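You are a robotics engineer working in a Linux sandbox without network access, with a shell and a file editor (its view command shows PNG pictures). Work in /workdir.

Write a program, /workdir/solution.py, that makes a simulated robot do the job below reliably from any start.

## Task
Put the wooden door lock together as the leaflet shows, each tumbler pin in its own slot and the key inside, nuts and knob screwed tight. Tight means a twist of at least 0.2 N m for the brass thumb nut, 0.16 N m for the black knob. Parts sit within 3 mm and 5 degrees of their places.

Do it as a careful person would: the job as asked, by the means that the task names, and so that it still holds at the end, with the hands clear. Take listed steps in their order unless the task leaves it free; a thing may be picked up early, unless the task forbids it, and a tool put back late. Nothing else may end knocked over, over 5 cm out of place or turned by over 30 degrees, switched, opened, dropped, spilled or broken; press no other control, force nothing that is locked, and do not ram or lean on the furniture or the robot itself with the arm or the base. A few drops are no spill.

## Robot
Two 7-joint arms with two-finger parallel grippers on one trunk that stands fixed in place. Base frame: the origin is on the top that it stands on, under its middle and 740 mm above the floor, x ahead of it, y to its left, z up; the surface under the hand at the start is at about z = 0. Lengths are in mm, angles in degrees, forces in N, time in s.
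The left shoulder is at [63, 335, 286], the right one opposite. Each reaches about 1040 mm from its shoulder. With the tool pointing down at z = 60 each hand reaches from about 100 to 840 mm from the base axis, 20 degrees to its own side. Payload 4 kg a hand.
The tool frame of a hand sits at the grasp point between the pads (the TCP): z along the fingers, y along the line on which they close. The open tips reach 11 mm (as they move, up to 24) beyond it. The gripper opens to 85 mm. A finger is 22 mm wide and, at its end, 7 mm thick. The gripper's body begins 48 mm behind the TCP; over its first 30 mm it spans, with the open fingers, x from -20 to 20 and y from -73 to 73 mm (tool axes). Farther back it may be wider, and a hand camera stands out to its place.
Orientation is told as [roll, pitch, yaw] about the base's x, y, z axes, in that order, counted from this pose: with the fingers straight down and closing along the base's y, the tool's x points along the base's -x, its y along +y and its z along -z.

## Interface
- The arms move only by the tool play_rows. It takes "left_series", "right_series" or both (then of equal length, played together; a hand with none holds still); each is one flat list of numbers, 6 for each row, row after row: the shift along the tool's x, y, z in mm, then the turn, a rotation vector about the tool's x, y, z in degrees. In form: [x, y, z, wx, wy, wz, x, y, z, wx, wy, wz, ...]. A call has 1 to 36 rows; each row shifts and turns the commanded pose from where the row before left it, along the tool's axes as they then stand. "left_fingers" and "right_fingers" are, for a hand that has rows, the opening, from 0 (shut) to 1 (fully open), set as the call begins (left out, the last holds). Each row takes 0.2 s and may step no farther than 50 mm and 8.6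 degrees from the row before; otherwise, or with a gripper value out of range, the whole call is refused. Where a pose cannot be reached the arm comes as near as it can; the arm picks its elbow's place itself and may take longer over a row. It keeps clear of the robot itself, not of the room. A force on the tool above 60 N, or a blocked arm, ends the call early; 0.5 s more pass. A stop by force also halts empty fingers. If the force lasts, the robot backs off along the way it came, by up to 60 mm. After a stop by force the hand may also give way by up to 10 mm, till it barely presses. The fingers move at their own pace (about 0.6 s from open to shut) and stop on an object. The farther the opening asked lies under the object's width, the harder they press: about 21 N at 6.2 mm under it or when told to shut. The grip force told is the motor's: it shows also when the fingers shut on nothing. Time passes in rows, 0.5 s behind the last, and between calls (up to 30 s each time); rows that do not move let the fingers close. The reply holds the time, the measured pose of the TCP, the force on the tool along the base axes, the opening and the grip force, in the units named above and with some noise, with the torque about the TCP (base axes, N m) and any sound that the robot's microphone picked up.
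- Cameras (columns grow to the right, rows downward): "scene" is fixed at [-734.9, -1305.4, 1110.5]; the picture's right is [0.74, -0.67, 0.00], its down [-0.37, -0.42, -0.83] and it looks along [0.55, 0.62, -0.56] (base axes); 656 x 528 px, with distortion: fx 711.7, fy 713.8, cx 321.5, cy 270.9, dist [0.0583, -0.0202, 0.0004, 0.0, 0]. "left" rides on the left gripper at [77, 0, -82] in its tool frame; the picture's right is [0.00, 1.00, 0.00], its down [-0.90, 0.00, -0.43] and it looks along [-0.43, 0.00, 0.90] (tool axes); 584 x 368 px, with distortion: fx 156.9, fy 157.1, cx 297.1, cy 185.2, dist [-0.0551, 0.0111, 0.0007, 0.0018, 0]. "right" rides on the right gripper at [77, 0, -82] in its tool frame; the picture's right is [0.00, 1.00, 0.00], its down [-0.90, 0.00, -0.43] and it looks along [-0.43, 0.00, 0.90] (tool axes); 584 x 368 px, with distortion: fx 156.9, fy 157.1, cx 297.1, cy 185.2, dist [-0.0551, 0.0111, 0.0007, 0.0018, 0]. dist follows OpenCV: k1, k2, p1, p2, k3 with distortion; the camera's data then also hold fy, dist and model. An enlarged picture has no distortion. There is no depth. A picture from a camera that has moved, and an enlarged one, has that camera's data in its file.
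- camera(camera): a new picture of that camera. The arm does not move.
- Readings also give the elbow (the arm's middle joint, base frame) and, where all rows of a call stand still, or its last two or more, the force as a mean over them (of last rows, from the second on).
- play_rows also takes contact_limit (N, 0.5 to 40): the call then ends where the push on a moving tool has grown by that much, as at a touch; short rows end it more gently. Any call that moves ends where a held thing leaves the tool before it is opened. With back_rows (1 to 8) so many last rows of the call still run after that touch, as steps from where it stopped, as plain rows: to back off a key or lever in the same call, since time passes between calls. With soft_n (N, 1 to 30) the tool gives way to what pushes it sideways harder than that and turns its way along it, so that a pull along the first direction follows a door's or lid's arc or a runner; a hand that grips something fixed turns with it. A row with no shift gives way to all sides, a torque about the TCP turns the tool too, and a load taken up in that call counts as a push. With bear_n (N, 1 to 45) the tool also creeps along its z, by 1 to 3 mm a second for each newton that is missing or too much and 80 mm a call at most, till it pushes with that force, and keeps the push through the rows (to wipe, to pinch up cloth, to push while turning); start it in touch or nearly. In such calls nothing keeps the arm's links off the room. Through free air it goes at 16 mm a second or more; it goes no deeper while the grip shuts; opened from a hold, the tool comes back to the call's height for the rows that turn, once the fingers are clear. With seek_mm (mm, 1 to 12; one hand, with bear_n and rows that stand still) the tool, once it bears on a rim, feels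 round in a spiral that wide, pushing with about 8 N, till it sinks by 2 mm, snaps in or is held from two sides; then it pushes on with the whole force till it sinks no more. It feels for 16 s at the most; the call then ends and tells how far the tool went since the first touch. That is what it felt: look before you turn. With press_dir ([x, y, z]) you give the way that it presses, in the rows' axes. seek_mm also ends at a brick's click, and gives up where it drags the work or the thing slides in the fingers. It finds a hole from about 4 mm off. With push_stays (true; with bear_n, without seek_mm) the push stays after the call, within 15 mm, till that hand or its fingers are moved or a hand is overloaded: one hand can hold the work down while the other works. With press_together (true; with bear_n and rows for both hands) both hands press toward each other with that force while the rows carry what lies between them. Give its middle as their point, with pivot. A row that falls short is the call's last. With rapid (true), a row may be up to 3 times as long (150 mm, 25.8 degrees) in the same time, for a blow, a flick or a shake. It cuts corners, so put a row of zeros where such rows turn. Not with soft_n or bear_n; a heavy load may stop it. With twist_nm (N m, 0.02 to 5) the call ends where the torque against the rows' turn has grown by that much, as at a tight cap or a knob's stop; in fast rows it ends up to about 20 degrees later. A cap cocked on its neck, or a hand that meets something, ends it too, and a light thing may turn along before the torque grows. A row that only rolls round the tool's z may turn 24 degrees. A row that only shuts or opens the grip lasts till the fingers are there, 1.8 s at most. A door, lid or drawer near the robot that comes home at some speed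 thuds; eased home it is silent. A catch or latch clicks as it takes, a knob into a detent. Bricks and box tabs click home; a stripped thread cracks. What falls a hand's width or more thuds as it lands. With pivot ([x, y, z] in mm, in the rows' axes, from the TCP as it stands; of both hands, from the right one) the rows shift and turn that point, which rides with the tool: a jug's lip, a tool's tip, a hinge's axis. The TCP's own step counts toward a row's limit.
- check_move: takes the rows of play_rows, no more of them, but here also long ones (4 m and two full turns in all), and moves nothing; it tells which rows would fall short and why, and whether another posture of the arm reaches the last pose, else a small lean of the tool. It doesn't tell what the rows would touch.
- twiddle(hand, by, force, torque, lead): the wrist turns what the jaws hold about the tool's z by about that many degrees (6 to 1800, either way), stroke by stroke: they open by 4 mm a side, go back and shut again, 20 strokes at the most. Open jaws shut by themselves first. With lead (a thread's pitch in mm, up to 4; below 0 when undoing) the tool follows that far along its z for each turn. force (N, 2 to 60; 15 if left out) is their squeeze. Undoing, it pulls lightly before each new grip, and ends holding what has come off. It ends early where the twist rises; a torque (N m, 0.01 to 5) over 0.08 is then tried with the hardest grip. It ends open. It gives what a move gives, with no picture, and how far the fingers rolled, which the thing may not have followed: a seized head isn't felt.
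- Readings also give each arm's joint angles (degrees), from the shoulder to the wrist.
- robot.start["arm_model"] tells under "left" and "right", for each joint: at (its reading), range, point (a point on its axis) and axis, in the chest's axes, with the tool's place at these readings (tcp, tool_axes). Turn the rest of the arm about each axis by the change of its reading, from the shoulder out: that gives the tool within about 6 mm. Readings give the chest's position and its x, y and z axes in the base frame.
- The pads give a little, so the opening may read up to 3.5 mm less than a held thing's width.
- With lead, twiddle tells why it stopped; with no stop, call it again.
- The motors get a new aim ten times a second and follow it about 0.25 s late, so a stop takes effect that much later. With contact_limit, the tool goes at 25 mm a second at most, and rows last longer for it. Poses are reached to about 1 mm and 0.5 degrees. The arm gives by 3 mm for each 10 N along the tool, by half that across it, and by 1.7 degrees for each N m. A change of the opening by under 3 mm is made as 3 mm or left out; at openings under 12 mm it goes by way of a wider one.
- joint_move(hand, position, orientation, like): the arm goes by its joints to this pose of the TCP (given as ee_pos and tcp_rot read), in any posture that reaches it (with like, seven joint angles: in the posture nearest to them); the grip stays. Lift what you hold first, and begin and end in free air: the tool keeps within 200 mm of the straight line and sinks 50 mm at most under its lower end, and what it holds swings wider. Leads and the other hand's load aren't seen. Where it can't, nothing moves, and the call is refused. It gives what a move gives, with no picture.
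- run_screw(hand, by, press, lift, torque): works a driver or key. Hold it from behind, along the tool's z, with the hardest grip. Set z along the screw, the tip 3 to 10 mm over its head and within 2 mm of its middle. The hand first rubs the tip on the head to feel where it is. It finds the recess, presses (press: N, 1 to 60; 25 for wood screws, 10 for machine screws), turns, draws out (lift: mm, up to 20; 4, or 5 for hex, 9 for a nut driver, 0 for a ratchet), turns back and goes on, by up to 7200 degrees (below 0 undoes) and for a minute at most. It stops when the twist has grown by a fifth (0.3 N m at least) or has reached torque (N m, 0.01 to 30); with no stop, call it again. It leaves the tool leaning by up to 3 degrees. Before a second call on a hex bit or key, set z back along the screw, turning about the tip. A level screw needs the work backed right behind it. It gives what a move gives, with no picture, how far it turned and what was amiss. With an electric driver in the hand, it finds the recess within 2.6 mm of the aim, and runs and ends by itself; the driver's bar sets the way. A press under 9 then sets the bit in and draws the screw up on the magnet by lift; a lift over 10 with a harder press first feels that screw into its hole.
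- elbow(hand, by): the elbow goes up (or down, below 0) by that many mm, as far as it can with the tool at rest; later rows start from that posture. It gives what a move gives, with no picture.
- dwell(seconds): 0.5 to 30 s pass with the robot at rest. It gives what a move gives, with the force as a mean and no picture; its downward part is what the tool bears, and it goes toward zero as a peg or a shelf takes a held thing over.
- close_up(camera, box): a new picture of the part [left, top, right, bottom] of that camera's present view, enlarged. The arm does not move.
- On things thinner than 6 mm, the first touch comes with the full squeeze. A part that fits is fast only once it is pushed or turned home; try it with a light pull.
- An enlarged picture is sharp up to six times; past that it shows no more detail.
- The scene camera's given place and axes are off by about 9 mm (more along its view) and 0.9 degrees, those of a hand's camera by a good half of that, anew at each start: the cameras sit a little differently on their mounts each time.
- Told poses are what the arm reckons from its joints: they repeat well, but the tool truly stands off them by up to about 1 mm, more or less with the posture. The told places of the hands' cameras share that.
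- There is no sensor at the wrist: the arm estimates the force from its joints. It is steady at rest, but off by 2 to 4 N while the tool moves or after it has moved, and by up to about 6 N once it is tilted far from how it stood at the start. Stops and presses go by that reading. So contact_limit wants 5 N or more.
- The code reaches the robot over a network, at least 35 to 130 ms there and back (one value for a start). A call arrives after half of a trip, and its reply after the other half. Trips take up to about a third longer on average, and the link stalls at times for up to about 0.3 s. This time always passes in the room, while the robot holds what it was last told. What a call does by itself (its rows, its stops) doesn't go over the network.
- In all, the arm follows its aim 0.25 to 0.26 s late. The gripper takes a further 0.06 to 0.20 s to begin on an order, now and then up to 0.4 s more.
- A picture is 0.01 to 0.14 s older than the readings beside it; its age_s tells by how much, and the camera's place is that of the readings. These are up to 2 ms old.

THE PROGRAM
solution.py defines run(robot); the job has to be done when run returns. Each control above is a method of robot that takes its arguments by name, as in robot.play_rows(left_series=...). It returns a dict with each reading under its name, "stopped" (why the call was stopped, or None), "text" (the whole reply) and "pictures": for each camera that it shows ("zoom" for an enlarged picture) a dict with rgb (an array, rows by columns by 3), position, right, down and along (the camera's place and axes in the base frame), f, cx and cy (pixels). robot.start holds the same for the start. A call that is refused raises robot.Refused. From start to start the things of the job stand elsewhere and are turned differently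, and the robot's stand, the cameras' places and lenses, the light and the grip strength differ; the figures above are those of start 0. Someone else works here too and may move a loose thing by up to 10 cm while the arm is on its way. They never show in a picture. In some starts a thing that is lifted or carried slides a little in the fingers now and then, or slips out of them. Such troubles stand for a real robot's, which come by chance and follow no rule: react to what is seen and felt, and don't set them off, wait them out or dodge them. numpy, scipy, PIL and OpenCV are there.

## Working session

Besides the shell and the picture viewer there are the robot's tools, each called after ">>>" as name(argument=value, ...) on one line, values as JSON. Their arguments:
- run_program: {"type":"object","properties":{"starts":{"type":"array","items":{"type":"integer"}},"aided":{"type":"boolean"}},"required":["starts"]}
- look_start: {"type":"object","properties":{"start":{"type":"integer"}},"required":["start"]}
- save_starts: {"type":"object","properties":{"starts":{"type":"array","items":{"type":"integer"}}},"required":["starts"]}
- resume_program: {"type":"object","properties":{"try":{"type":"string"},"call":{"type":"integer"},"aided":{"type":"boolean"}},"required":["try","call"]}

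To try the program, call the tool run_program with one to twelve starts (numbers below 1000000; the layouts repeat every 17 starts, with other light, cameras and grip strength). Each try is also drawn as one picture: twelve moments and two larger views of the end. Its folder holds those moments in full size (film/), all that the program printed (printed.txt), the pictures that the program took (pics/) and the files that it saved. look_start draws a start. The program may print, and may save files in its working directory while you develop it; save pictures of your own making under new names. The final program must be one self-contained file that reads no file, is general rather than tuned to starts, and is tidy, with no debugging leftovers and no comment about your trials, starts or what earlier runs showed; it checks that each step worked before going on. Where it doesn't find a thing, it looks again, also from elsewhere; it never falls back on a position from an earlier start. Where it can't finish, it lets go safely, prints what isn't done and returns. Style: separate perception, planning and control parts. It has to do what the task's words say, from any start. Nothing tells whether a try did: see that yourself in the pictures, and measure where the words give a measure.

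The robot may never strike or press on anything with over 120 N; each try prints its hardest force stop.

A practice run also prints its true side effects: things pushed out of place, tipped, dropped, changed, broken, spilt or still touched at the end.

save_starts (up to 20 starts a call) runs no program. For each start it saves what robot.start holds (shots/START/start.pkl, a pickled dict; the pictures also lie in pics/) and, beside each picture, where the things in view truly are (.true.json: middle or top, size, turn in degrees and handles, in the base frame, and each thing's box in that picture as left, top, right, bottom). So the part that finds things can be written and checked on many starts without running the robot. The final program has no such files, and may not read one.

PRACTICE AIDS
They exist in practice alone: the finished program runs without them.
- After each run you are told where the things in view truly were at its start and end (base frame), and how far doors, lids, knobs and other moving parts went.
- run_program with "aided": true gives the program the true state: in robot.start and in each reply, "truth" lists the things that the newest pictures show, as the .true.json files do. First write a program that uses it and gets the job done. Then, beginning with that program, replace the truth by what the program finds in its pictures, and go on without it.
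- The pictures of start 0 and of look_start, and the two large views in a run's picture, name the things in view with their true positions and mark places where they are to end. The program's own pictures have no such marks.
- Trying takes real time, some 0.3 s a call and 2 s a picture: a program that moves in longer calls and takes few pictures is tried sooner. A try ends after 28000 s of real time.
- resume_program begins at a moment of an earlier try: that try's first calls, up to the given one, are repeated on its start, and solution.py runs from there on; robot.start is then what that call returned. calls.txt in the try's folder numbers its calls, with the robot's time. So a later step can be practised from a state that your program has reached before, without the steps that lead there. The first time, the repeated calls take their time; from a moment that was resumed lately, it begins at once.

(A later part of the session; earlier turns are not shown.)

>>> run_program(starts=[152,153,154,155,156,157,158,159,160,161,162,163])

```text
start 152: the program ran to its end; ended at 2025 s after 1245 calls; force stops 0; side effects: none; picture: runs/052_start152/film.png
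truly, at the start (base frame, mm): notched sliding bar middle [428.0, 344.0, 18.0], turned -14.0 degrees; red tumbler pin middle [388.0, 188.0, 12.0], turned 132.0 degrees; cream tumbler pin middle [273.0, 191.0, 12.0], turned -88.0 degrees; black tumbler pin middle [189.0, 354.0, 12.0], turned -143.0 degrees; yellow tumbler pin middle [204.0, 120.0, 12.0], turned -14.0 degrees; toothed wooden key middle [364.0, 57.0, 6.0], turned -1.0 degrees; lock front board middle [222.0, -434.0, 15.0], turned 73.0 degrees; brass thumb nut middle [546.0, -389.0, 7.0], turned -87.0 degrees; brass thumb nut middle [486.0, -149.0, 7.0], turned -160.0 degrees; brass thumb nut middle [473.0, -232.0, 7.0], turned 10.0 degrees; brass thumb nut middle [443.0, -280.0, 7.0], turned 180.0 degrees; black knob middle [472.0, 129.0, 16.0], turned -54.0 degrees; lock leaflet middle [631.0, -89.0, 133.0], turned -91.0 degrees
truly, at the end (base frame, mm): notched sliding bar middle [265.0, -154.0, 42.0], turned -90.0 degrees; red tumbler pin middle [309.0, -95.0, 36.0], turned -90.0 degrees; cream tumbler pin middle [310.0, -125.0, 36.0], turned -90.0 degrees; toothed wooden key middle [307.0, -91.0, 42.0], turned -90.0 degrees; lock front board middle [296.0, -140.0, 64.0], turned 90.0 degrees; brass thumb nut middle [236.0, -52.0, 68.0], turned -157.0 degrees; brass thumb nut middle [354.0, -52.0, 69.0], turned -175.0 degrees; brass thumb nut middle [236.0, -228.0, 68.0], turned -33.0 degrees; brass thumb nut middle [354.0, -228.0, 68.0], turned 163.0 degrees; black knob middle [264.0, -284.0, 64.0], turned -100.0 degrees; louvre slat middle [270.0, -760.0, 30.0], turned 76.0 degrees; cover bead middle [295.0, -631.0, 6.0], turned 0.0 degrees; louvre slat middle [270.0, -790.0, 30.0], turned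 76.0 degrees; cover bead middle [295.0, -695.0, 6.0], turned 0.0 degrees
The nut bears a twist of 0.46 N m.
The nut bears a twist of 0.49 N m.
The nut bears a twist of 0.42 N m.
Trying again: the right arm was stopped: stopped (right hand): the held thing left the tool; the commanded pose is now the measured one.
Trying again: the left arm was stopped: stopped in row 5 (left hand): the held thing left the tool; the commanded pose is now the measured one.
The nut bears a twist of 0.49 N m.
The knob bears a twist of 0.39 N m.
All parts of the lock are in.

start 153: the program ran to its end; ended at 1932 s after 1210 calls; force stops 0; side effects: none; picture: runs/052_start153/film.png
truly, at the start (base frame, mm): notched sliding bar middle [447.0, 275.0, 18.0], turned 3.0 degrees; red tumbler pin middle [469.0, 53.0, 12.0], turned -162.0 degrees; cream tumbler pin middle [180.0, 76.0, 12.0], turned 168.0 degrees; black tumbler pin middle [366.0, 193.0, 12.0], turned 105.0 degrees; yellow tumbler pin middle [500.0, -41.0, 12.0], turned -51.0 degrees; toothed wooden key middle [295.0, -24.0, 6.0], turned 4.0 degrees; lock front board middle [216.0, -513.0, 15.0], turned -59.0 degrees; brass thumb nut middle [489.0, -383.0, 7.0], turned -28.0 degrees; brass thumb nut middle [498.0, -466.0, 7.0], turned -67.0 degrees; brass thumb nut middle [498.0, -239.0, 7.0], turned -20.0 degrees; brass thumb nut middle [185.0, -256.0, 7.0], turned 135.0 degrees; black knob middle [207.0, 239.0, 16.0], turned 56.0 degrees; lock leaflet middle [678.0, -223.0, 133.0], turned -89.0 degrees
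truly, at the end (base frame, mm): notched sliding bar middle [315.0, -256.0, 42.0], turned -90.0 degrees; red tumbler pin middle [360.0, -195.0, 36.0], turned -90.0 degrees; cream tumbler pin middle [360.0, -225.0, 36.0], turned -89.0 degrees; black tumbler pin middle [359.0, -255.0, 36.0], turned -89.0 degrees; yellow tumbler pin middle [360.0, -285.0, 36.0], turned -90.0 degrees; toothed wooden key middle [357.0, -192.0, 42.0], turned -90.0 degrees; lock front board middle [346.0, -241.0, 64.0], turned 90.0 degrees; brass thumb nut middle [286.0, -328.0, 68.0], turned -55.0 degrees; brass thumb nut middle [286.0, -152.0, 68.0], turned -132.0 degrees; brass thumb nut middle [404.0, -152.0, 68.0], turned -27.0 degrees; brass thumb nut middle [404.0, -328.0, 68.0], turned 35.0 degrees; black knob middle [314.0, -386.0, 64.0], turned -34.0 degrees
The nut bears a twist of 0.59 N m.
The nut bears a twist of 0.56 N m.
Trying again: the right arm was stopped: stopped (right hand): the held thing left the tool; the commanded pose is now the measured one.
The nut bears a twist of 0.54 N m.
Trying again: the left arm was stopped: stopped in row 4 (left hand): the held thing left the tool; the commanded pose is now the measured one.
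The nut bears a twist of 0.54 N m.
The knob bears a twist of 0.42 N m.
All parts of the lock are in.

start 154: the program ran to its end; ended at 2048 s after 1220 calls; force stops 0; side effects: none; picture: runs/052_start154/film.png
truly, at the start (base frame, mm): notched sliding bar middle [162.0, 78.0, 18.0], turned 94.0 degrees; red tumbler pin middle [263.0, 105.0, 12.0], turned -95.0 degrees; cream tumbler pin middle [80.0, -24.0, 12.0], turned -169.0 degrees; black tumbler pin middle [444.0, 145.0, 12.0], turned 14.0 degrees; yellow tumbler pin middle [249.0, 154.0, 12.0], turned -114.0 degrees; toothed wooden key middle [359.0, 53.0, 6.0], turned -90.0 degrees; lock front board middle [933.0, -72.0, 15.0], turned 115.0 degrees; brass thumb nut middle [676.0, 152.0, 7.0], turned -80.0 degrees; brass thumb nut middle [527.0, 135.0, 7.0], turned -27.0 degrees; brass thumb nut middle [729.0, -200.0, 7.0], turned -138.0 degrees; brass thumb nut middle [782.0, -106.0, 7.0], turned 98.0 degrees; black knob middle [72.0, 122.0, 16.0], turned -59.0 degrees; lock leaflet middle [481.0, 313.0, 133.0], turned 1.0 degrees
truly, at the end (base frame, mm): notched sliding bar middle [605.0, -35.0, 42.0], turned 0.0 degrees; red tumbler pin middle [545.0, 11.0, 36.0], turned 0.0 degrees; black tumbler pin middle [605.0, 10.0, 36.0], turned 0.0 degrees; yellow tumbler pin middle [635.0, 10.0, 36.0], turned 0.0 degrees; toothed wooden key middle [542.0, 7.0, 42.0], turned 0.0 degrees; lock front board middle [589.0, -4.0, 64.0], turned -180.0 degrees; brass thumb nut middle [678.0, 54.0, 68.0], turned -124.0 degrees; brass thumb nut middle [502.0, 54.0, 69.0], turned -39.0 degrees; brass thumb nut middle [678.0, -64.0, 68.0], turned -154.0 degrees; brass thumb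 nut middle [502.0, -64.0, 68.0], turned 85.0 degrees; black knob middle [735.0, -35.0, 64.0], turned -118.0 degrees; lock leaflet middle [481.0, 313.0, 133.0], turned 1.0 degrees
Trying again: the left arm was stopped: stopped in row 4 (left hand): the held thing left the tool; the commanded pose is now the measured one.
Trying again: the left arm was stopped: stopped in row 2 (left hand): the held thing left the tool; the commanded pose is now the measured one.
The nut bears a twist of 0.37 N m.
The nut bears a twist of 0.46 N m.
The nut bears a twist of 0.44 N m.
The nut bears a twist of 0.46 N m.
The knob bears a twist of 0.35 N m.
All parts of the lock are in.

start 155: the program ran to its end; ended at 1985 s after 1250 calls; force stops 0; side effects: none; picture: runs/052_start155/film.png
truly, at the start (base frame, mm): notched sliding bar middle [314.0, 310.0, 18.0], turned 9.0 degrees; red tumbler pin middle [149.0, 159.0, 12.0], turned -31.0 degrees; cream tumbler pin middle [620.0, 153.0, 12.0], turned -77.0 degrees; black tumbler pin middle [488.0, 154.0, 12.0], turned 78.0 degrees; yellow tumbler pin middle [490.0, 404.0, 12.0], turned 32.0 degrees; toothed wooden key middle [274.0, 70.0, 6.0], turned -4.0 degrees; lock front board middle [336.0, -428.0, 15.0], turned -82.0 degrees; brass thumb nut middle [470.0, 41.0, 7.0], turned -116.0 degrees; brass thumb nut middle [520.0, -258.0, 7.0], turned -102.0 degrees; brass thumb nut middle [492.0, -34.0, 7.0], turned 32.0 degrees; brass thumb nut middle [557.0, -438.0, 7.0], turned 117.0 degrees; black knob middle [420.0, 209.0, 16.0], turned 146.0 degrees; lock leaflet middle [659.0, -113.0, 133.0], turned -90.0 degrees
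truly, at the end (base frame, mm): notched sliding bar middle [315.0, -155.0, 42.0], turned -90.0 degrees; red tumbler pin middle [360.0, -95.0, 36.0], turned -90.0 degrees; cream tumbler pin middle [359.0, -125.0, 36.0], turned -90.0 degrees; black tumbler pin middle [359.0, -155.0, 36.0], turned -90.0 degrees; yellow tumbler pin middle [360.0, -185.0, 36.0], turned -90.0 degrees; toothed wooden key middle [357.0, -91.0, 42.0], turned -90.0 degrees; lock front board middle [345.0, -140.0, 64.0], turned 90.0 degrees; brass thumb nut middle [404.0, -52.0, 69.0], turned -144.0 degrees; brass thumb nut middle [286.0, -52.0, 68.0], turned -140.0 degrees; brass thumb nut middle [286.0, -228.0, 68.0], turned -31.0 degrees; brass thumb nut middle [404.0, -228.0, 68.0], turned 121.0 degrees; black knob middle [314.0, -285.0, 64.0], turned 101.0 degrees; louvre slat middle [320.0, -760.0, 30.0], turned 76.0 degrees
Trying again: the fingers met something on their way to the bar.
Trying again: the left arm was stopped: stopped (left hand): the held thing left the tool; the commanded pose is now the measured one.
Trying again: the left arm was stopped: stopped (left hand): the held thing left the tool; the commanded pose is now the measured one.
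Trying again: the fingers didn't close on the cream pin.
Trying again: the left arm was stopped: stopped in row 5 (left hand): the held thing left the tool; the commanded pose is now the measured one.
The nut bears a twist of 0.44 N m.
The nut bears a twist of 0.40 N m.
The nut bears a twist of 0.43 N m.
The nut bears a twist of 0.51 N m.
The knob bears a twist of 0.34 N m.
All parts of the lock are in.

start 156: the program ran to its end; ended at 1955 s after 1254 calls; force stops 0; side effects: none; picture: runs/052_start156/film.png
truly, at the start (base frame, mm): notched sliding bar middle [427.0, 316.0, 18.0], turned -1.0 degrees; red tumbler pin middle [156.0, 236.0, 12.0], turned 22.0 degrees; cream tumbler pin middle [584.0, 196.0, 12.0], turned 136.0 degrees; black tumbler pin middle [409.0, 368.0, 12.0], turned 102.0 degrees; yellow tumbler pin middle [304.0, 167.0, 12.0], turned 57.0 degrees; toothed wooden key middle [251.0, 60.0, 6.0], turned -2.0 degrees; lock front board middle [388.0, -462.0, 15.0], turned -53.0 degrees; brass thumb nut middle [493.0, -201.0, 7.0], turned -48.0 degrees; brass thumb nut middle [222.0, -182.0, 7.0], turned 26.0 degrees; brass thumb nut middle [509.0, -145.0, 7.0], turned 81.0 degrees; brass thumb nut middle [559.0, -388.0, 7.0], turned -132.0 degrees; black knob middle [234.0, 347.0, 16.0], turned 136.0 degrees; lock leaflet middle [657.0, -104.0, 133.0], turned -91.0 degrees
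truly, at the end (base frame, mm): notched sliding bar middle [315.0, -156.0, 42.0], turned -90.0 degrees; cream tumbler pin middle [359.0, -125.0, 36.0], turned -90.0 degrees; black tumbler pin middle [359.0, -155.0, 36.0], turned -89.0 degrees; yellow tumbler pin middle [359.0, -185.0, 36.0], turned -89.0 degrees; toothed wooden key middle [358.0, -92.0, 42.0], turned -90.0 degrees; lock front board middle [346.0, -141.0, 64.0], turned 90.0 degrees; brass thumb nut middle [286.0, -228.0, 68.0], turned -108.0 degrees; brass thumb nut middle [286.0, -52.0, 68.0], turned -49.0 degrees; brass thumb nut middle [404.0, -52.0, 68.0], turned 61.0 degrees; brass thumb nut middle [404.0, -228.0, 68.0], turned -149.0 degrees; black knob middle [314.0, -286.0, 64.0], turned -134.0 degrees; louvre slat middle [320.0, -760.0, 30.0], turned 76.0 degrees
The nut bears a twist of 0.55 N m.
The nut bears a twist of 0.53 N m.
The nut bears a twist of 0.54 N m.
The nut bears a twist of 0.53 N m.
The knob bears a twist of 0.44 N m.
The knob bears a twist of 0.44 N m.
All parts of the lock are in.

start 157: the program ran to its end; ended at 1845 s after 1096 calls; force stops 0; side effects: none; picture: runs/052_start157/film.png
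truly, at the start (base frame, mm): notched sliding bar middle [166.0, 153.0, 18.0], turned 77.0 degrees; red tumbler pin middle [-10.0, -91.0, 12.0], turned 52.0 degrees; cream tumbler pin middle [-108.0, -76.0, 12.0], turned -16.0 degrees; black tumbler pin middle [308.0, 168.0, 12.0], turned 101.0 degrees; yellow tumbler pin middle [247.0, -208.0, 12.0], turned 42.0 degrees; toothed wooden key middle [269.0, -26.0, 6.0], turned 92.0 degrees; lock front board middle [800.0, -50.0, 15.0], turned -125.0 degrees; brass thumb nut middle [449.0, 138.0, 7.0], turned 86.0 degrees; brass thumb nut middle [346.0, 112.0, 7.0], turned 141.0 degrees; brass thumb nut middle [790.0, 133.0, 7.0], turned 99.0 degrees; brass thumb nut middle [508.0, 165.0, 7.0], turned 54.0 degrees; black knob middle [134.0, -112.0, 16.0], turned -133.0 degrees; lock leaflet middle [478.0, 331.0, 133.0], turned 0.0 degrees
truly, at the end (base frame, mm): notched sliding bar middle [504.0, -35.0, 42.0], turned 0.0 degrees; black tumbler pin middle [505.0, 9.0, 36.0], turned 0.0 degrees; yellow tumbler pin middle [535.0, 9.0, 36.0], turned 0.0 degrees; toothed wooden key middle [441.0, 7.0, 42.0], turned 0.0 degrees; lock front board middle [491.0, -5.0, 64.0], turned -180.0 degrees; brass thumb nut middle [402.0, 54.0, 69.0], turned 54.0 degrees; brass thumb nut middle [578.0, 54.0, 68.0], turned 56.0 degrees; brass thumb nut middle [402.0, -64.0, 69.0], turned 47.0 degrees; brass thumb nut middle [578.0, -64.0, 68.0], turned 15.0 degrees; black knob middle [634.0, -36.0, 64.0], turned -87.0 degrees; lock leaflet middle [478.0, 331.0, 133.0], turned 0.0 degrees
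The nut bears a twist of 0.39 N m.
The nut bears a twist of 0.44 N m.
The nut bears a twist of 0.42 N m.
The nut bears a twist of 0.34 N m.
The knob bears a twist of 0.41 N m.
All parts of the lock are in.

start 158: the program ran to its end; ended at 2051 s after 1288 calls; force stops 0; side effects: none; picture: runs/052_start158/film.png
truly, at the start (base frame, mm): notched sliding bar middle [149.0, 89.0, 18.0], turned 90.0 degrees; red tumbler pin middle [299.0, 38.0, 12.0], turned -176.0 degrees; cream tumbler pin middle [222.0, -42.0, 12.0], turned -23.0 degrees; black tumbler pin middle [384.0, -185.0, 12.0], turned 50.0 degrees; yellow tumbler pin middle [296.0, 134.0, 12.0], turned -24.0 degrees; toothed wooden key middle [379.0, 18.0, 6.0], turned 98.0 degrees; lock front board middle [926.0, -122.0, 15.0], turned -6.0 degrees; brass thumb nut middle [625.0, 109.0, 7.0], turned -5.0 degrees; brass thumb nut middle [896.0, 213.0, 7.0], turned -31.0 degrees; brass thumb nut middle [559.0, 143.0, 7.0], turned -67.0 degrees; brass thumb nut middle [638.0, -153.0, 7.0], turned 159.0 degrees; black knob middle [-12.0, 122.0, 16.0], turned 67.0 degrees; lock leaflet middle [558.0, 312.0, 133.0], turned -2.0 degrees
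truly, at the end (base frame, mm): notched sliding bar middle [605.0, -35.0, 42.0], turned 0.0 degrees; red tumbler pin middle [545.0, 10.0, 36.0], turned 0.0 degrees; cream tumbler pin middle [575.0, 10.0, 36.0], turned 0.0 degrees; black tumbler pin middle [605.0, 9.0, 36.0], turned 1.0 degrees; yellow tumbler pin middle [635.0, 9.0, 36.0], turned 0.0 degrees; toothed wooden key middle [542.0, 8.0, 42.0], turned 0.0 degrees; lock front board middle [590.0, -4.0, 64.0], turned 0.0 degrees; brass thumb nut middle [678.0, 54.0, 68.0], turned 22.0 degrees; brass thumb nut middle [502.0, -64.0, 68.0], turned -96.0 degrees; brass thumb nut middle [502.0, 54.0, 68.0], turned -101.0 degrees; brass thumb nut middle [678.0, -64.0, 68.0], turned 144.0 degrees; black knob middle [735.0, -36.0, 64.0], turned -38.0 degrees; lock leaflet middle [558.0, 312.0, 133.0], turned -2.0 degrees
The nut bears a twist of 0.54 N m.
The nut bears a twist of 0.52 N m.
The nut bears a twist of 0.50 N m.
The nut bears a twist of 0.51 N m.
The knob bears a twist of 0.47 N m.
All parts of the lock are in.

start 159: the program ran to its end; ended at 1970 s after 1263 calls; force stops 0; side effects: none; picture: runs/052_start159/film.png
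truly, at the start (base frame, mm): notched sliding bar middle [122.0, -57.0, 18.0], turned 81.0 degrees; red tumbler pin middle [283.0, -210.0, 12.0], turned -94.0 degrees; cream tumbler pin middle [302.0, -44.0, 12.0], turned 32.0 degrees; black tumbler pin middle [281.0, 117.0, 12.0], turned -79.0 degrees; yellow tumbler pin middle [215.0, 85.0, 12.0], turned -179.0 degrees; toothed wooden key middle [393.0, -12.0, 6.0], turned 102.0 degrees; lock front board middle [918.0, -53.0, 15.0], turned -75.0 degrees; brass thumb nut middle [769.0, 313.0, 7.0], turned -39.0 degrees; brass thumb nut middle [527.0, 144.0, 7.0], turned -3.0 degrees; brass thumb nut middle [737.0, 174.0, 7.0], turned -134.0 degrees; brass thumb nut middle [615.0, 147.0, 7.0], turned -123.0 degrees; black knob middle [158.0, 190.0, 16.0], turned 147.0 degrees; lock leaflet middle [481.0, 309.0, 133.0], turned 1.0 degrees
truly, at the end (base frame, mm): notched sliding bar middle [604.0, -35.0, 42.0], turned 0.0 degrees; red tumbler pin middle [545.0, 9.0, 36.0], turned 0.0 degrees; cream tumbler pin middle [575.0, 10.0, 36.0], turned 0.0 degrees; black tumbler pin middle [605.0, 9.0, 36.0], turned 0.0 degrees; toothed wooden key middle [541.0, 7.0, 42.0], turned 0.0 degrees; lock front board middle [591.0, -5.0, 64.0], turned 0.0 degrees; brass thumb nut middle [502.0, -64.0, 68.0], turned -114.0 degrees; brass thumb nut middle [502.0, 54.0, 68.0], turned -21.0 degrees; brass thumb nut middle [678.0, 54.0, 68.0], turned -172.0 degrees; brass thumb nut middle [678.0, -64.0, 68.0], turned -150.0 degrees; black knob middle [734.0, -35.0, 64.0], turned 102.0 degrees; lock leaflet middle [481.0, 309.0, 133.0], turned 1.0 degrees
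The nut bears a twist of 0.43 N m.
The nut bears a twist of 0.46 N m.
The nut bears a twist of 0.50 N m.
The nut bears a twist of 0.46 N m.
The knob bears a twist of 0.37 N m.
All parts of the lock are in.

start 160: the program ran to its end; ended at 2131 s after 1424 calls; force stops 0; side effects: none; picture: runs/052_start160/film.png
truly, at the start (base frame, mm): notched sliding bar middle [375.0, 155.0, 18.0], turned 0.0 degrees; red tumbler pin middle [513.0, -111.0, 12.0], turned -161.0 degrees; cream tumbler pin middle [352.0, 345.0, 12.0], turned 63.0 degrees; black tumbler pin middle [357.0, 246.0, 12.0], turned 85.0 degrees; yellow tumbler pin middle [201.0, -73.0, 12.0], turned -105.0 degrees; toothed wooden key middle [284.0, 89.0, 6.0], turned -4.0 degrees; lock front board middle [326.0, -588.0, 15.0], turned 170.0 degrees; brass thumb nut middle [499.0, -327.0, 7.0], turned -19.0 degrees; brass thumb nut middle [476.0, -263.0, 7.0], turned -178.0 degrees; brass thumb nut middle [571.0, -494.0, 7.0], turned 99.0 degrees; brass thumb nut middle [558.0, -440.0, 7.0], turned 49.0 degrees; black knob middle [574.0, 200.0, 16.0], turned 150.0 degrees; lock leaflet middle [663.0, -160.0, 133.0], turned -87.0 degrees
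truly, at the end (base frame, mm): notched sliding bar middle [315.0, -257.0, 42.0], turned -90.0 degrees; red tumbler pin middle [360.0, -195.0, 36.0], turned -90.0 degrees; cream tumbler pin middle [360.0, -225.0, 36.0], turned -90.0 degrees; black tumbler pin middle [360.0, -255.0, 36.0], turned -90.0 degrees; toothed wooden key middle [357.0, -191.0, 42.0], turned -90.0 degrees; lock front board middle [345.0, -240.0, 64.0], turned -90.0 degrees; brass thumb nut middle [404.0, -328.0, 69.0], turned -44.0 degrees; brass thumb nut middle [404.0, -152.0, 69.0], turned 172.0 degrees; brass thumb nut middle [286.0, -328.0, 69.0], turned 98.0 degrees; brass thumb nut middle [286.0, -152.0, 69.0], turned -164.0 degrees; black knob middle [314.0, -387.0, 64.0], turned -46.0 degrees
Trying again: the left arm was stopped: stopped (left hand): the held thing left the tool; the commanded pose is now the measured one.
Trying again: the right arm was stopped: stopped in row 5 (right hand): the held thing left the tool; the commanded pose is now the measured one.
The nut bears a twist of 0.23 N m.
The nut bears a twist of 0.31 N m.
Trying again: the right arm was stopped: stopped (right hand): the held thing left the tool; the commanded pose is now the measured one.
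The nut bears a twist of 0.28 N m.
The nut bears a twist of 0.30 N m.
The nut bears a twist of 0.30 N m.
The knob bears a twist of 0.33 N m.
The knob bears a twist of 0.30 N m.
All parts of the lock are in.

start 161: the program ran to its end; ended at 2456 s after 1774 calls; force stops 0; side effects: none; picture: runs/052_start161/film.png
truly, at the start (base frame, mm): notched sliding bar middle [136.0, 51.0, 18.0], turned 91.0 degrees; red tumbler pin middle [411.0, 80.0, 12.0], turned 175.0 degrees; cream tumbler pin middle [321.0, 107.0, 12.0], turned -114.0 degrees; black tumbler pin middle [354.0, 3.0, 12.0], turned -106.0 degrees; yellow tumbler pin middle [218.0, 45.0, 12.0], turned 178.0 degrees; toothed wooden key middle [398.0, -163.0, 6.0], turned -70.0 degrees; lock front board middle [928.0, -18.0, 15.0], turned -5.0 degrees; brass thumb nut middle [762.0, 223.0, 7.0], turned -66.0 degrees; brass thumb nut middle [476.0, 145.0, 7.0], turned 28.0 degrees; brass thumb nut middle [849.0, 173.0, 7.0], turned -128.0 degrees; brass thumb nut middle [712.0, -181.0, 7.0], turned 176.0 degrees; black knob middle [168.0, -133.0, 16.0], turned 79.0 degrees; lock leaflet middle [516.0, 324.0, 133.0], turned -2.0 degrees
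truly, at the end (base frame, mm): notched sliding bar middle [603.0, -34.0, 42.0], turned 0.0 degrees; red tumbler pin middle [545.0, 9.0, 36.0], turned -1.0 degrees; cream tumbler pin middle [575.0, 10.0, 36.0], turned -1.0 degrees; black tumbler pin middle [605.0, 11.0, 36.0], turned -1.0 degrees; toothed wooden key middle [542.0, 7.0, 42.0], turned 0.0 degrees; lock front board middle [591.0, -4.0, 64.0], turned 0.0 degrees; brass thumb nut middle [678.0, 54.0, 68.0], turned -124.0 degrees; brass thumb nut middle [502.0, 54.0, 69.0], turned 6.0 degrees; brass thumb nut middle [502.0, -64.0, 68.0], turned 176.0 degrees; brass thumb nut middle [678.0, -64.0, 68.0], turned 164.0 degrees; black knob middle [733.0, -34.0, 64.0], turned 124.0 degrees; lock leaflet middle [516.0, 324.0, 133.0], turned -2.0 degrees
Trying again: the right arm was stopped: stopped (right hand): the held thing left the tool; the commanded pose is now the measured one.
Trying again: the right arm was stopped: stopped (right hand): the held thing left the tool; the commanded pose is now the measured one.
Trying again: the right arm was stopped: stopped (right hand): the held thing left the tool; the commanded pose is now the measured one.
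Trying again: the left arm was stopped: stopped in row 5 (left hand): the held thing left the tool; the commanded pose is now the measured one.
The nut bears a twist of 0.44 N m.
The nut bears a twist of 0.50 N m.
The nut bears a twist of 0.43 N m.
The nut bears a twist of 0.39 N m.
The knob bears a twist of 0.52 N m.
All parts of the lock are in.

start 162: the program ran to its end; ended at 104 s after 20 calls; force stops 0; side effects: none; picture: runs/052_start162/film.png
truly, at the start (base frame, mm): notched sliding bar middle [360.0, 271.0, 18.0], turned -1.0 degrees; red tumbler pin middle [167.0, 54.0, 12.0], turned -117.0 degrees; cream tumbler pin middle [475.0, 355.0, 12.0], turned 94.0 degrees; black tumbler pin middle [241.0, 347.0, 12.0], turned -71.0 degrees; yellow tumbler pin middle [331.0, 192.0, 12.0], turned 107.0 degrees; toothed wooden key middle [403.0, 48.0, 6.0], turned -170.0 degrees; lock front board middle [302.0, -462.0, 15.0], turned 73.0 degrees; brass thumb nut middle [575.0, -429.0, 7.0], turned -132.0 degrees; brass thumb nut middle [496.0, -275.0, 7.0], turned 27.0 degrees; brass thumb nut middle [470.0, -73.0, 7.0], turned -99.0 degrees; brass thumb nut middle [494.0, -175.0, 7.0], turned 33.0 degrees; black knob middle [323.0, 409.0, 16.0], turned -80.0 degrees; lock leaflet middle [641.0, -85.0, 133.0], turned -89.0 degrees
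truly, at the end (base frame, mm): notched sliding bar middle [360.0, 271.0, 18.0], turned -1.0 degrees; red tumbler pin middle [167.0, 54.0, 12.0], turned -117.0 degrees; cream tumbler pin middle [475.0, 355.0, 12.0], turned 94.0 degrees; black tumbler pin middle [241.0, 347.0, 12.0], turned -71.0 degrees; yellow tumbler pin middle [331.0, 192.0, 12.0], turned 107.0 degrees; toothed wooden key middle [403.0, 48.0, 6.0], turned -170.0 degrees; lock front board middle [302.0, -462.0, 15.0], turned 73.0 degrees; brass thumb nut middle [575.0, -429.0, 7.0], turned -132.0 degrees; brass thumb nut middle [496.0, -275.0, 7.0], turned 27.0 degrees; brass thumb nut middle [470.0, -73.0, 7.0], turned -99.0 degrees; brass thumb nut middle [494.0, -175.0, 7.0], turned 33.0 degrees; black knob middle [323.0, 409.0, 16.0], turned -80.0 degrees; louvre slat middle [320.0, -760.0, 30.0], turned 76.0 degrees
Given up: the left camera can't make out the lock. Not in place: bar, red pin, cream pin, black pin, yellow pin, key, front board, nut, nut, nut, nut, knob.

start 163: the program ran to its end; ended at 1758 s after 1154 calls; force stops 0; side effects: none; picture: runs/052_start163/film.png
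truly, at the start (base frame, mm): notched sliding bar middle [484.0, 288.0, 18.0], turned -5.0 degrees; red tumbler pin middle [155.0, 214.0, 12.0], turned 167.0 degrees; cream tumbler pin middle [518.0, 450.0, 12.0], turned 124.0 degrees; black tumbler pin middle [192.0, 333.0, 12.0], turned -108.0 degrees; yellow tumbler pin middle [336.0, 410.0, 12.0], turned -156.0 degrees; toothed wooden key middle [302.0, 97.0, 6.0], turned 16.0 degrees; lock front board middle [237.0, -427.0, 15.0], turned -103.0 degrees; brass thumb nut middle [498.0, -124.0, 7.0], turned 142.0 degrees; brass thumb nut middle [507.0, -279.0, 7.0], turned 156.0 degrees; brass thumb nut middle [428.0, -457.0, 7.0], turned -42.0 degrees; brass thumb nut middle [642.0, -410.0, 7.0], turned -123.0 degrees; black knob middle [482.0, 51.0, 16.0], turned 31.0 degrees; lock leaflet middle [654.0, -131.0, 133.0], turned -86.0 degrees; cover bead middle [345.0, -631.0, 6.0], turned 0.0 degrees; cover bead middle [345.0, -695.0, 6.0], turned 0.0 degrees
truly, at the end (base frame, mm): notched sliding bar middle [315.0, -155.0, 42.0], turned -90.0 degrees; cream tumbler pin middle [360.0, -125.0, 36.0], turned -90.0 degrees; yellow tumbler pin middle [360.0, -185.0, 36.0], turned -90.0 degrees; toothed wooden key middle [358.0, -91.0, 42.0], turned -90.0 degrees; lock front board middle [345.0, -140.0, 64.0], turned -90.0 degrees; brass thumb nut middle [404.0, -52.0, 68.0], turned 124.0 degrees; brass thumb nut middle [404.0, -228.0, 68.0], turned 141.0 degrees; brass thumb nut middle [286.0, -228.0, 68.0], turned -20.0 degrees; brass thumb nut middle [286.0, -52.0, 68.0], turned -18.0 degrees; black knob middle [314.0, -285.0, 64.0], turned -14.0 degrees; louvre slat middle [320.0, -760.0, 30.0], turned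 76.0 degrees
Trying again: the left arm was stopped: stopped in row 5 (left hand): the held thing left the tool; the commanded pose is now the measured one.
Trying again: the front board doesn't sit.
The nut bears a twist of 0.54 N m.
The nut bears a twist of 0.45 N m.
The nut bears a twist of 0.46 N m.
The nut bears a twist of 0.52 N m.
The knob bears a twist of 0.42 N m.
All parts of the lock are in.
```

```bash
cd /workdir && cat runs/052_start162/calls.txt && ls runs/052_start162/pics && cat dev/mont.py && cat dev/pic.py | head -40
```

```text
1 0.1 s camera
2 0.1 s camera
3 15.8 s close_up
4 20.7 s close_up
5 33.1 s joint_move
6 36.9 s joint_move
7 37.0 s close_up
8 46.1 s joint_move
9 46.1 s close_up
10 57.1 s joint_move
11 57.2 s close_up
12 66.9 s joint_move
13 67.0 s close_up
14 74.4 s joint_move
15 74.4 s close_up
16 84.5 s joint_move
17 84.5 s close_up
18 95.5 s joint_move
19 95.5 s close_up
20 104.3 s joint_move
000_left.json
000_left.png
000_right.json
000_right.png
000_scene.json
000_scene.png
001_left.json
001_left.png
002_right.json
002_right.png
003_zoom.json
003_zoom.png
005_zoom.json
005_zoom.png
009_zoom.json
009_zoom.png
012_zoom.json
012_zoom.png
015_zoom.json
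015_zoom.png
018_zoom.json
018_zoom.png
021_zoom.json
021_zoom.png
024_zoom.json
024_zoom.png
027_zoom.json
027_zoom.png
import sys,pickle
from PIL import Image
out,cols,scale=sys.argv[1],int(sys.argv[2]),float(sys.argv[3])
ims=[]
for f in sys.argv[4:]:
    im=Image.fromarray(pickle.load(open(f,'rb'))['rgb']) if f.endswith('pkl') else Image.open(f).convert('RGB')
    ims.append(im.resize((int(im.width*scale),int(im.height*scale)),Image.LANCZOS) if scale!=1 else im)
w=max(i.width for i in ims);h=max(i.height for i in ims)
M=Image.new('RGB',(w*cols,h*((len(ims)+cols-1)//cols)))
for i,im in enumerate(ims): M.paste(im,((i%cols)*w,(i//cols)*h))
M.save(out)
# usage: pic.py OUT COLS SCALE RUN call [call ...]   (pictures by call number)
import sys,glob,subprocess,re
def pics(run):
    calls=[l.split() for l in open(f'/workdir/runs/{run}/calls.txt')]
    calls=[int(c[0]) for c in calls if c[3] in ('camera','close_up')]
    files=sorted((f for f in glob.glob(f'/workdir/runs/{run}/pics/*.png') if '/000_' not in f), key=lambda f:int(re.findall(r'/(\d+)_[a-z]+.png',f)[0]))
    assert len(calls)==len(files),(len(calls),len(files))
    return dict(zip(calls,files))
if __name__=='__main__':
    P=pics(sys.argv[4])
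    subprocess.run(['python','/workdir/dev/mont.py',*sys.argv[1:4],*[P[int(c)] for c in sys.argv[5:]]])
```

View /workdir/runs/052_start162/film.png

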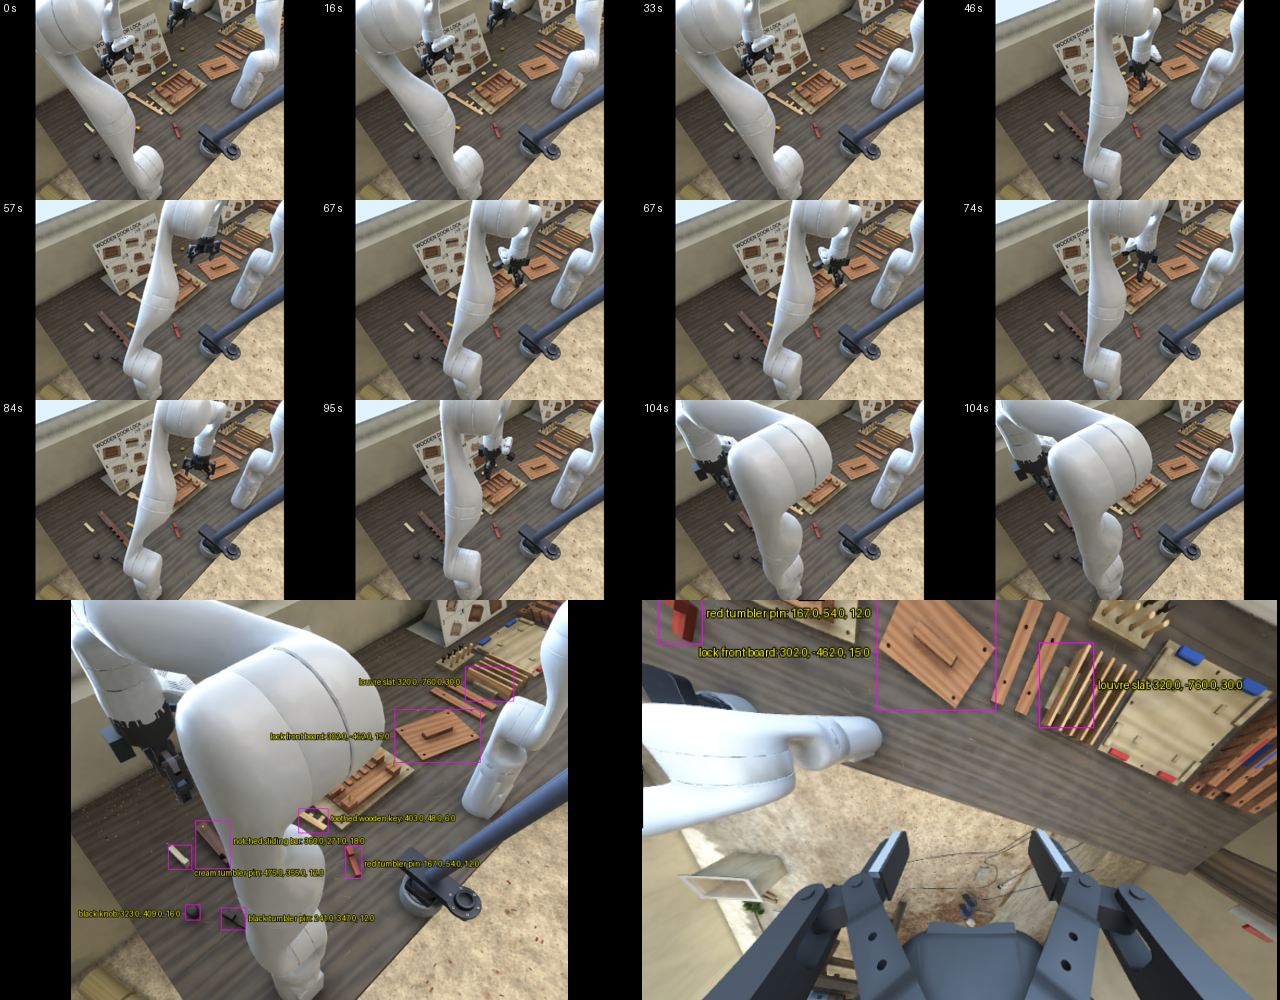

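```bash
cd /workdir && P=runs/052_start162/pics && python dev/mont.py /tmp/m.png 3 0.8 $P/001_left.png $P/002_right.png $P/003_zoom.png $P/005_zoom.png $P/009_zoom.png $P/012_zoom.png $P/015_zoom.png $P/018_zoom.png $P/021_zoom.png $P/024_zoom.png $P/027_zoom.png; cat $P/009_zoom.json; cat $P/001_left.json; cat dev/t_plan.py | head -30
```

```text
{"position": [253.0, -189.9, 322.0], "right": [0.4994, 0.8664, -0.0001], "down": [0.7827, -0.4511, 0.4289], "along": [0.3716, -0.2143, -0.9034], "f": 222.6, "cx": 214.0, "cy": 283.4, "age_s": 0.079}{"position": [360.6, 138.8, 381.0], "right": [-0.0011, 1.0, 0.001], "down": [0.9024, 0.0007, 0.4309], "along": [0.4309, 0.0014, -0.9024], "f": 156.9, "cx": 297.1, "cy": 185.2, "fy": 157.1, "dist": [-0.0551, 0.0111, 0.0007, 0.0018, 0], "model": "radial", "age_s": 0.064}from common import *
import prog
prog.note=lambda *a:None
NAME={'notched sliding bar':'bar','toothed wooden key':'key','lock front board':'front board','brass thumb nut':'nut','black knob':'knob',**{c+' tumbler pin':c+' pin' for c in PINS}}
LOCKS={0:(345,-240,-90),7:(345,-240,-90),11:(345,-240,-90),15:(345,260,-90),16:(296,-140,-90),4:(490,-5,0),1:(590,-5,0),5:(590,-5,0),6:(590,-5,0),8:(590,-5,0),13:(345,-190,-90)}
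class R: pass
def make(s):
    r=R(); r.start=pickle.load(open(f'/workdir/shots/{s}/start.pkl','rb')); job=Job(r); shop=job.shop
    x,y,a=LOCKS.get(s,(345,-140,-90)); shop.lock=shift(x,y)@spin(Z,a)
    for t in truth(s):
        if t['name']=='lock leaflet' and norm(np.array(t['centre'][:2])-(x,y))<420: shop.leaflet=tpose(t)@shift(0,-96,0)@LEAFLET_LEAN
        if t['name'] in NAME:
            p=next(p for p in shop.parts if p.kind.name==NAME[t['name']] and p.pose is None); shop.note_place(p,tpose(t))
    for arm in shop.arms.values():
        shop.parks[arm]=shop.room(arm,parked=False).parking(carry(shop.lock,LOCK.corners))
    for arm in shop.arms.values():
        shop.link.readings[arm.side+'_joint angles']=shop.parks[arm]
    return job
def describe(T):
    skew=abs(wrap(2*(heading(T.pick.pose)-heading(T.part.pose))))/2 if T.part.kind.turns!=ROUND else 0
    tilt=lean(T.pick.pose@T.pick.hold)
    return f"{T.part.kind.name[:3]}:{T.side[0]}"+(f"t{tilt:.0f}" if tilt>1 else '')+(f"SKEW{skew:.0f}" if skew>1 else '')+('>' if T.seat is None else '')+('' if T.put is None else f"{sum(T.put.sweep)}" if T.put.sweep else '')+(f"(o{T.pick.opening-T.width:.0f})" if T.pick.opening-T.width<19 else '')+(f"(r{T.put.opening-T.width:.0f})" if T.put and T.put.opening-T.width<9 else '')
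if __name__=='__main__':
  for s in map(int,sys.argv[1:]):
    job=make(s); out=[]; t0=time.time()
    for seat in SEATS:
        for k in range(3):
            try: T=job.plan(seat)
            except Setback as e: out.append(f'!!{e}'); break
            except Exception as e: out.append(f'!!{type(e).__name__}'); break
```

View /tmp/m.png

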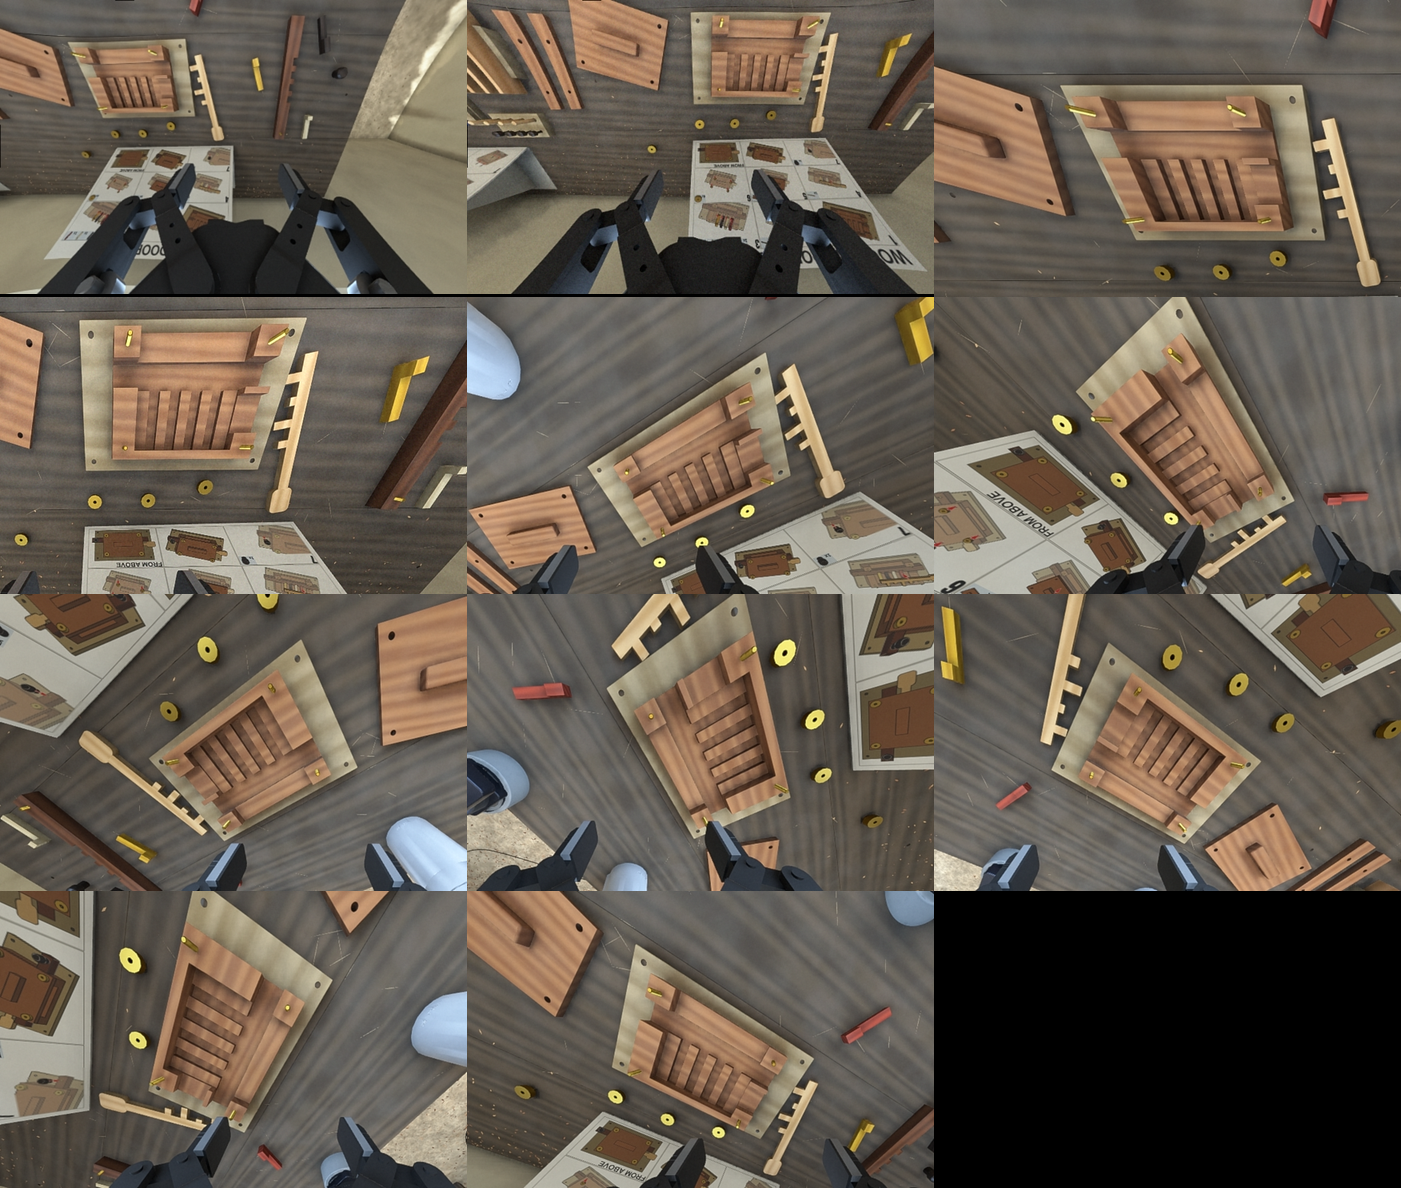

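>>> save_starts(starts=[162])

```text
shots/162: start.pkl, pics/000_scene.true.json, pics/000_right.true.json, pics/000_left.true.json
```

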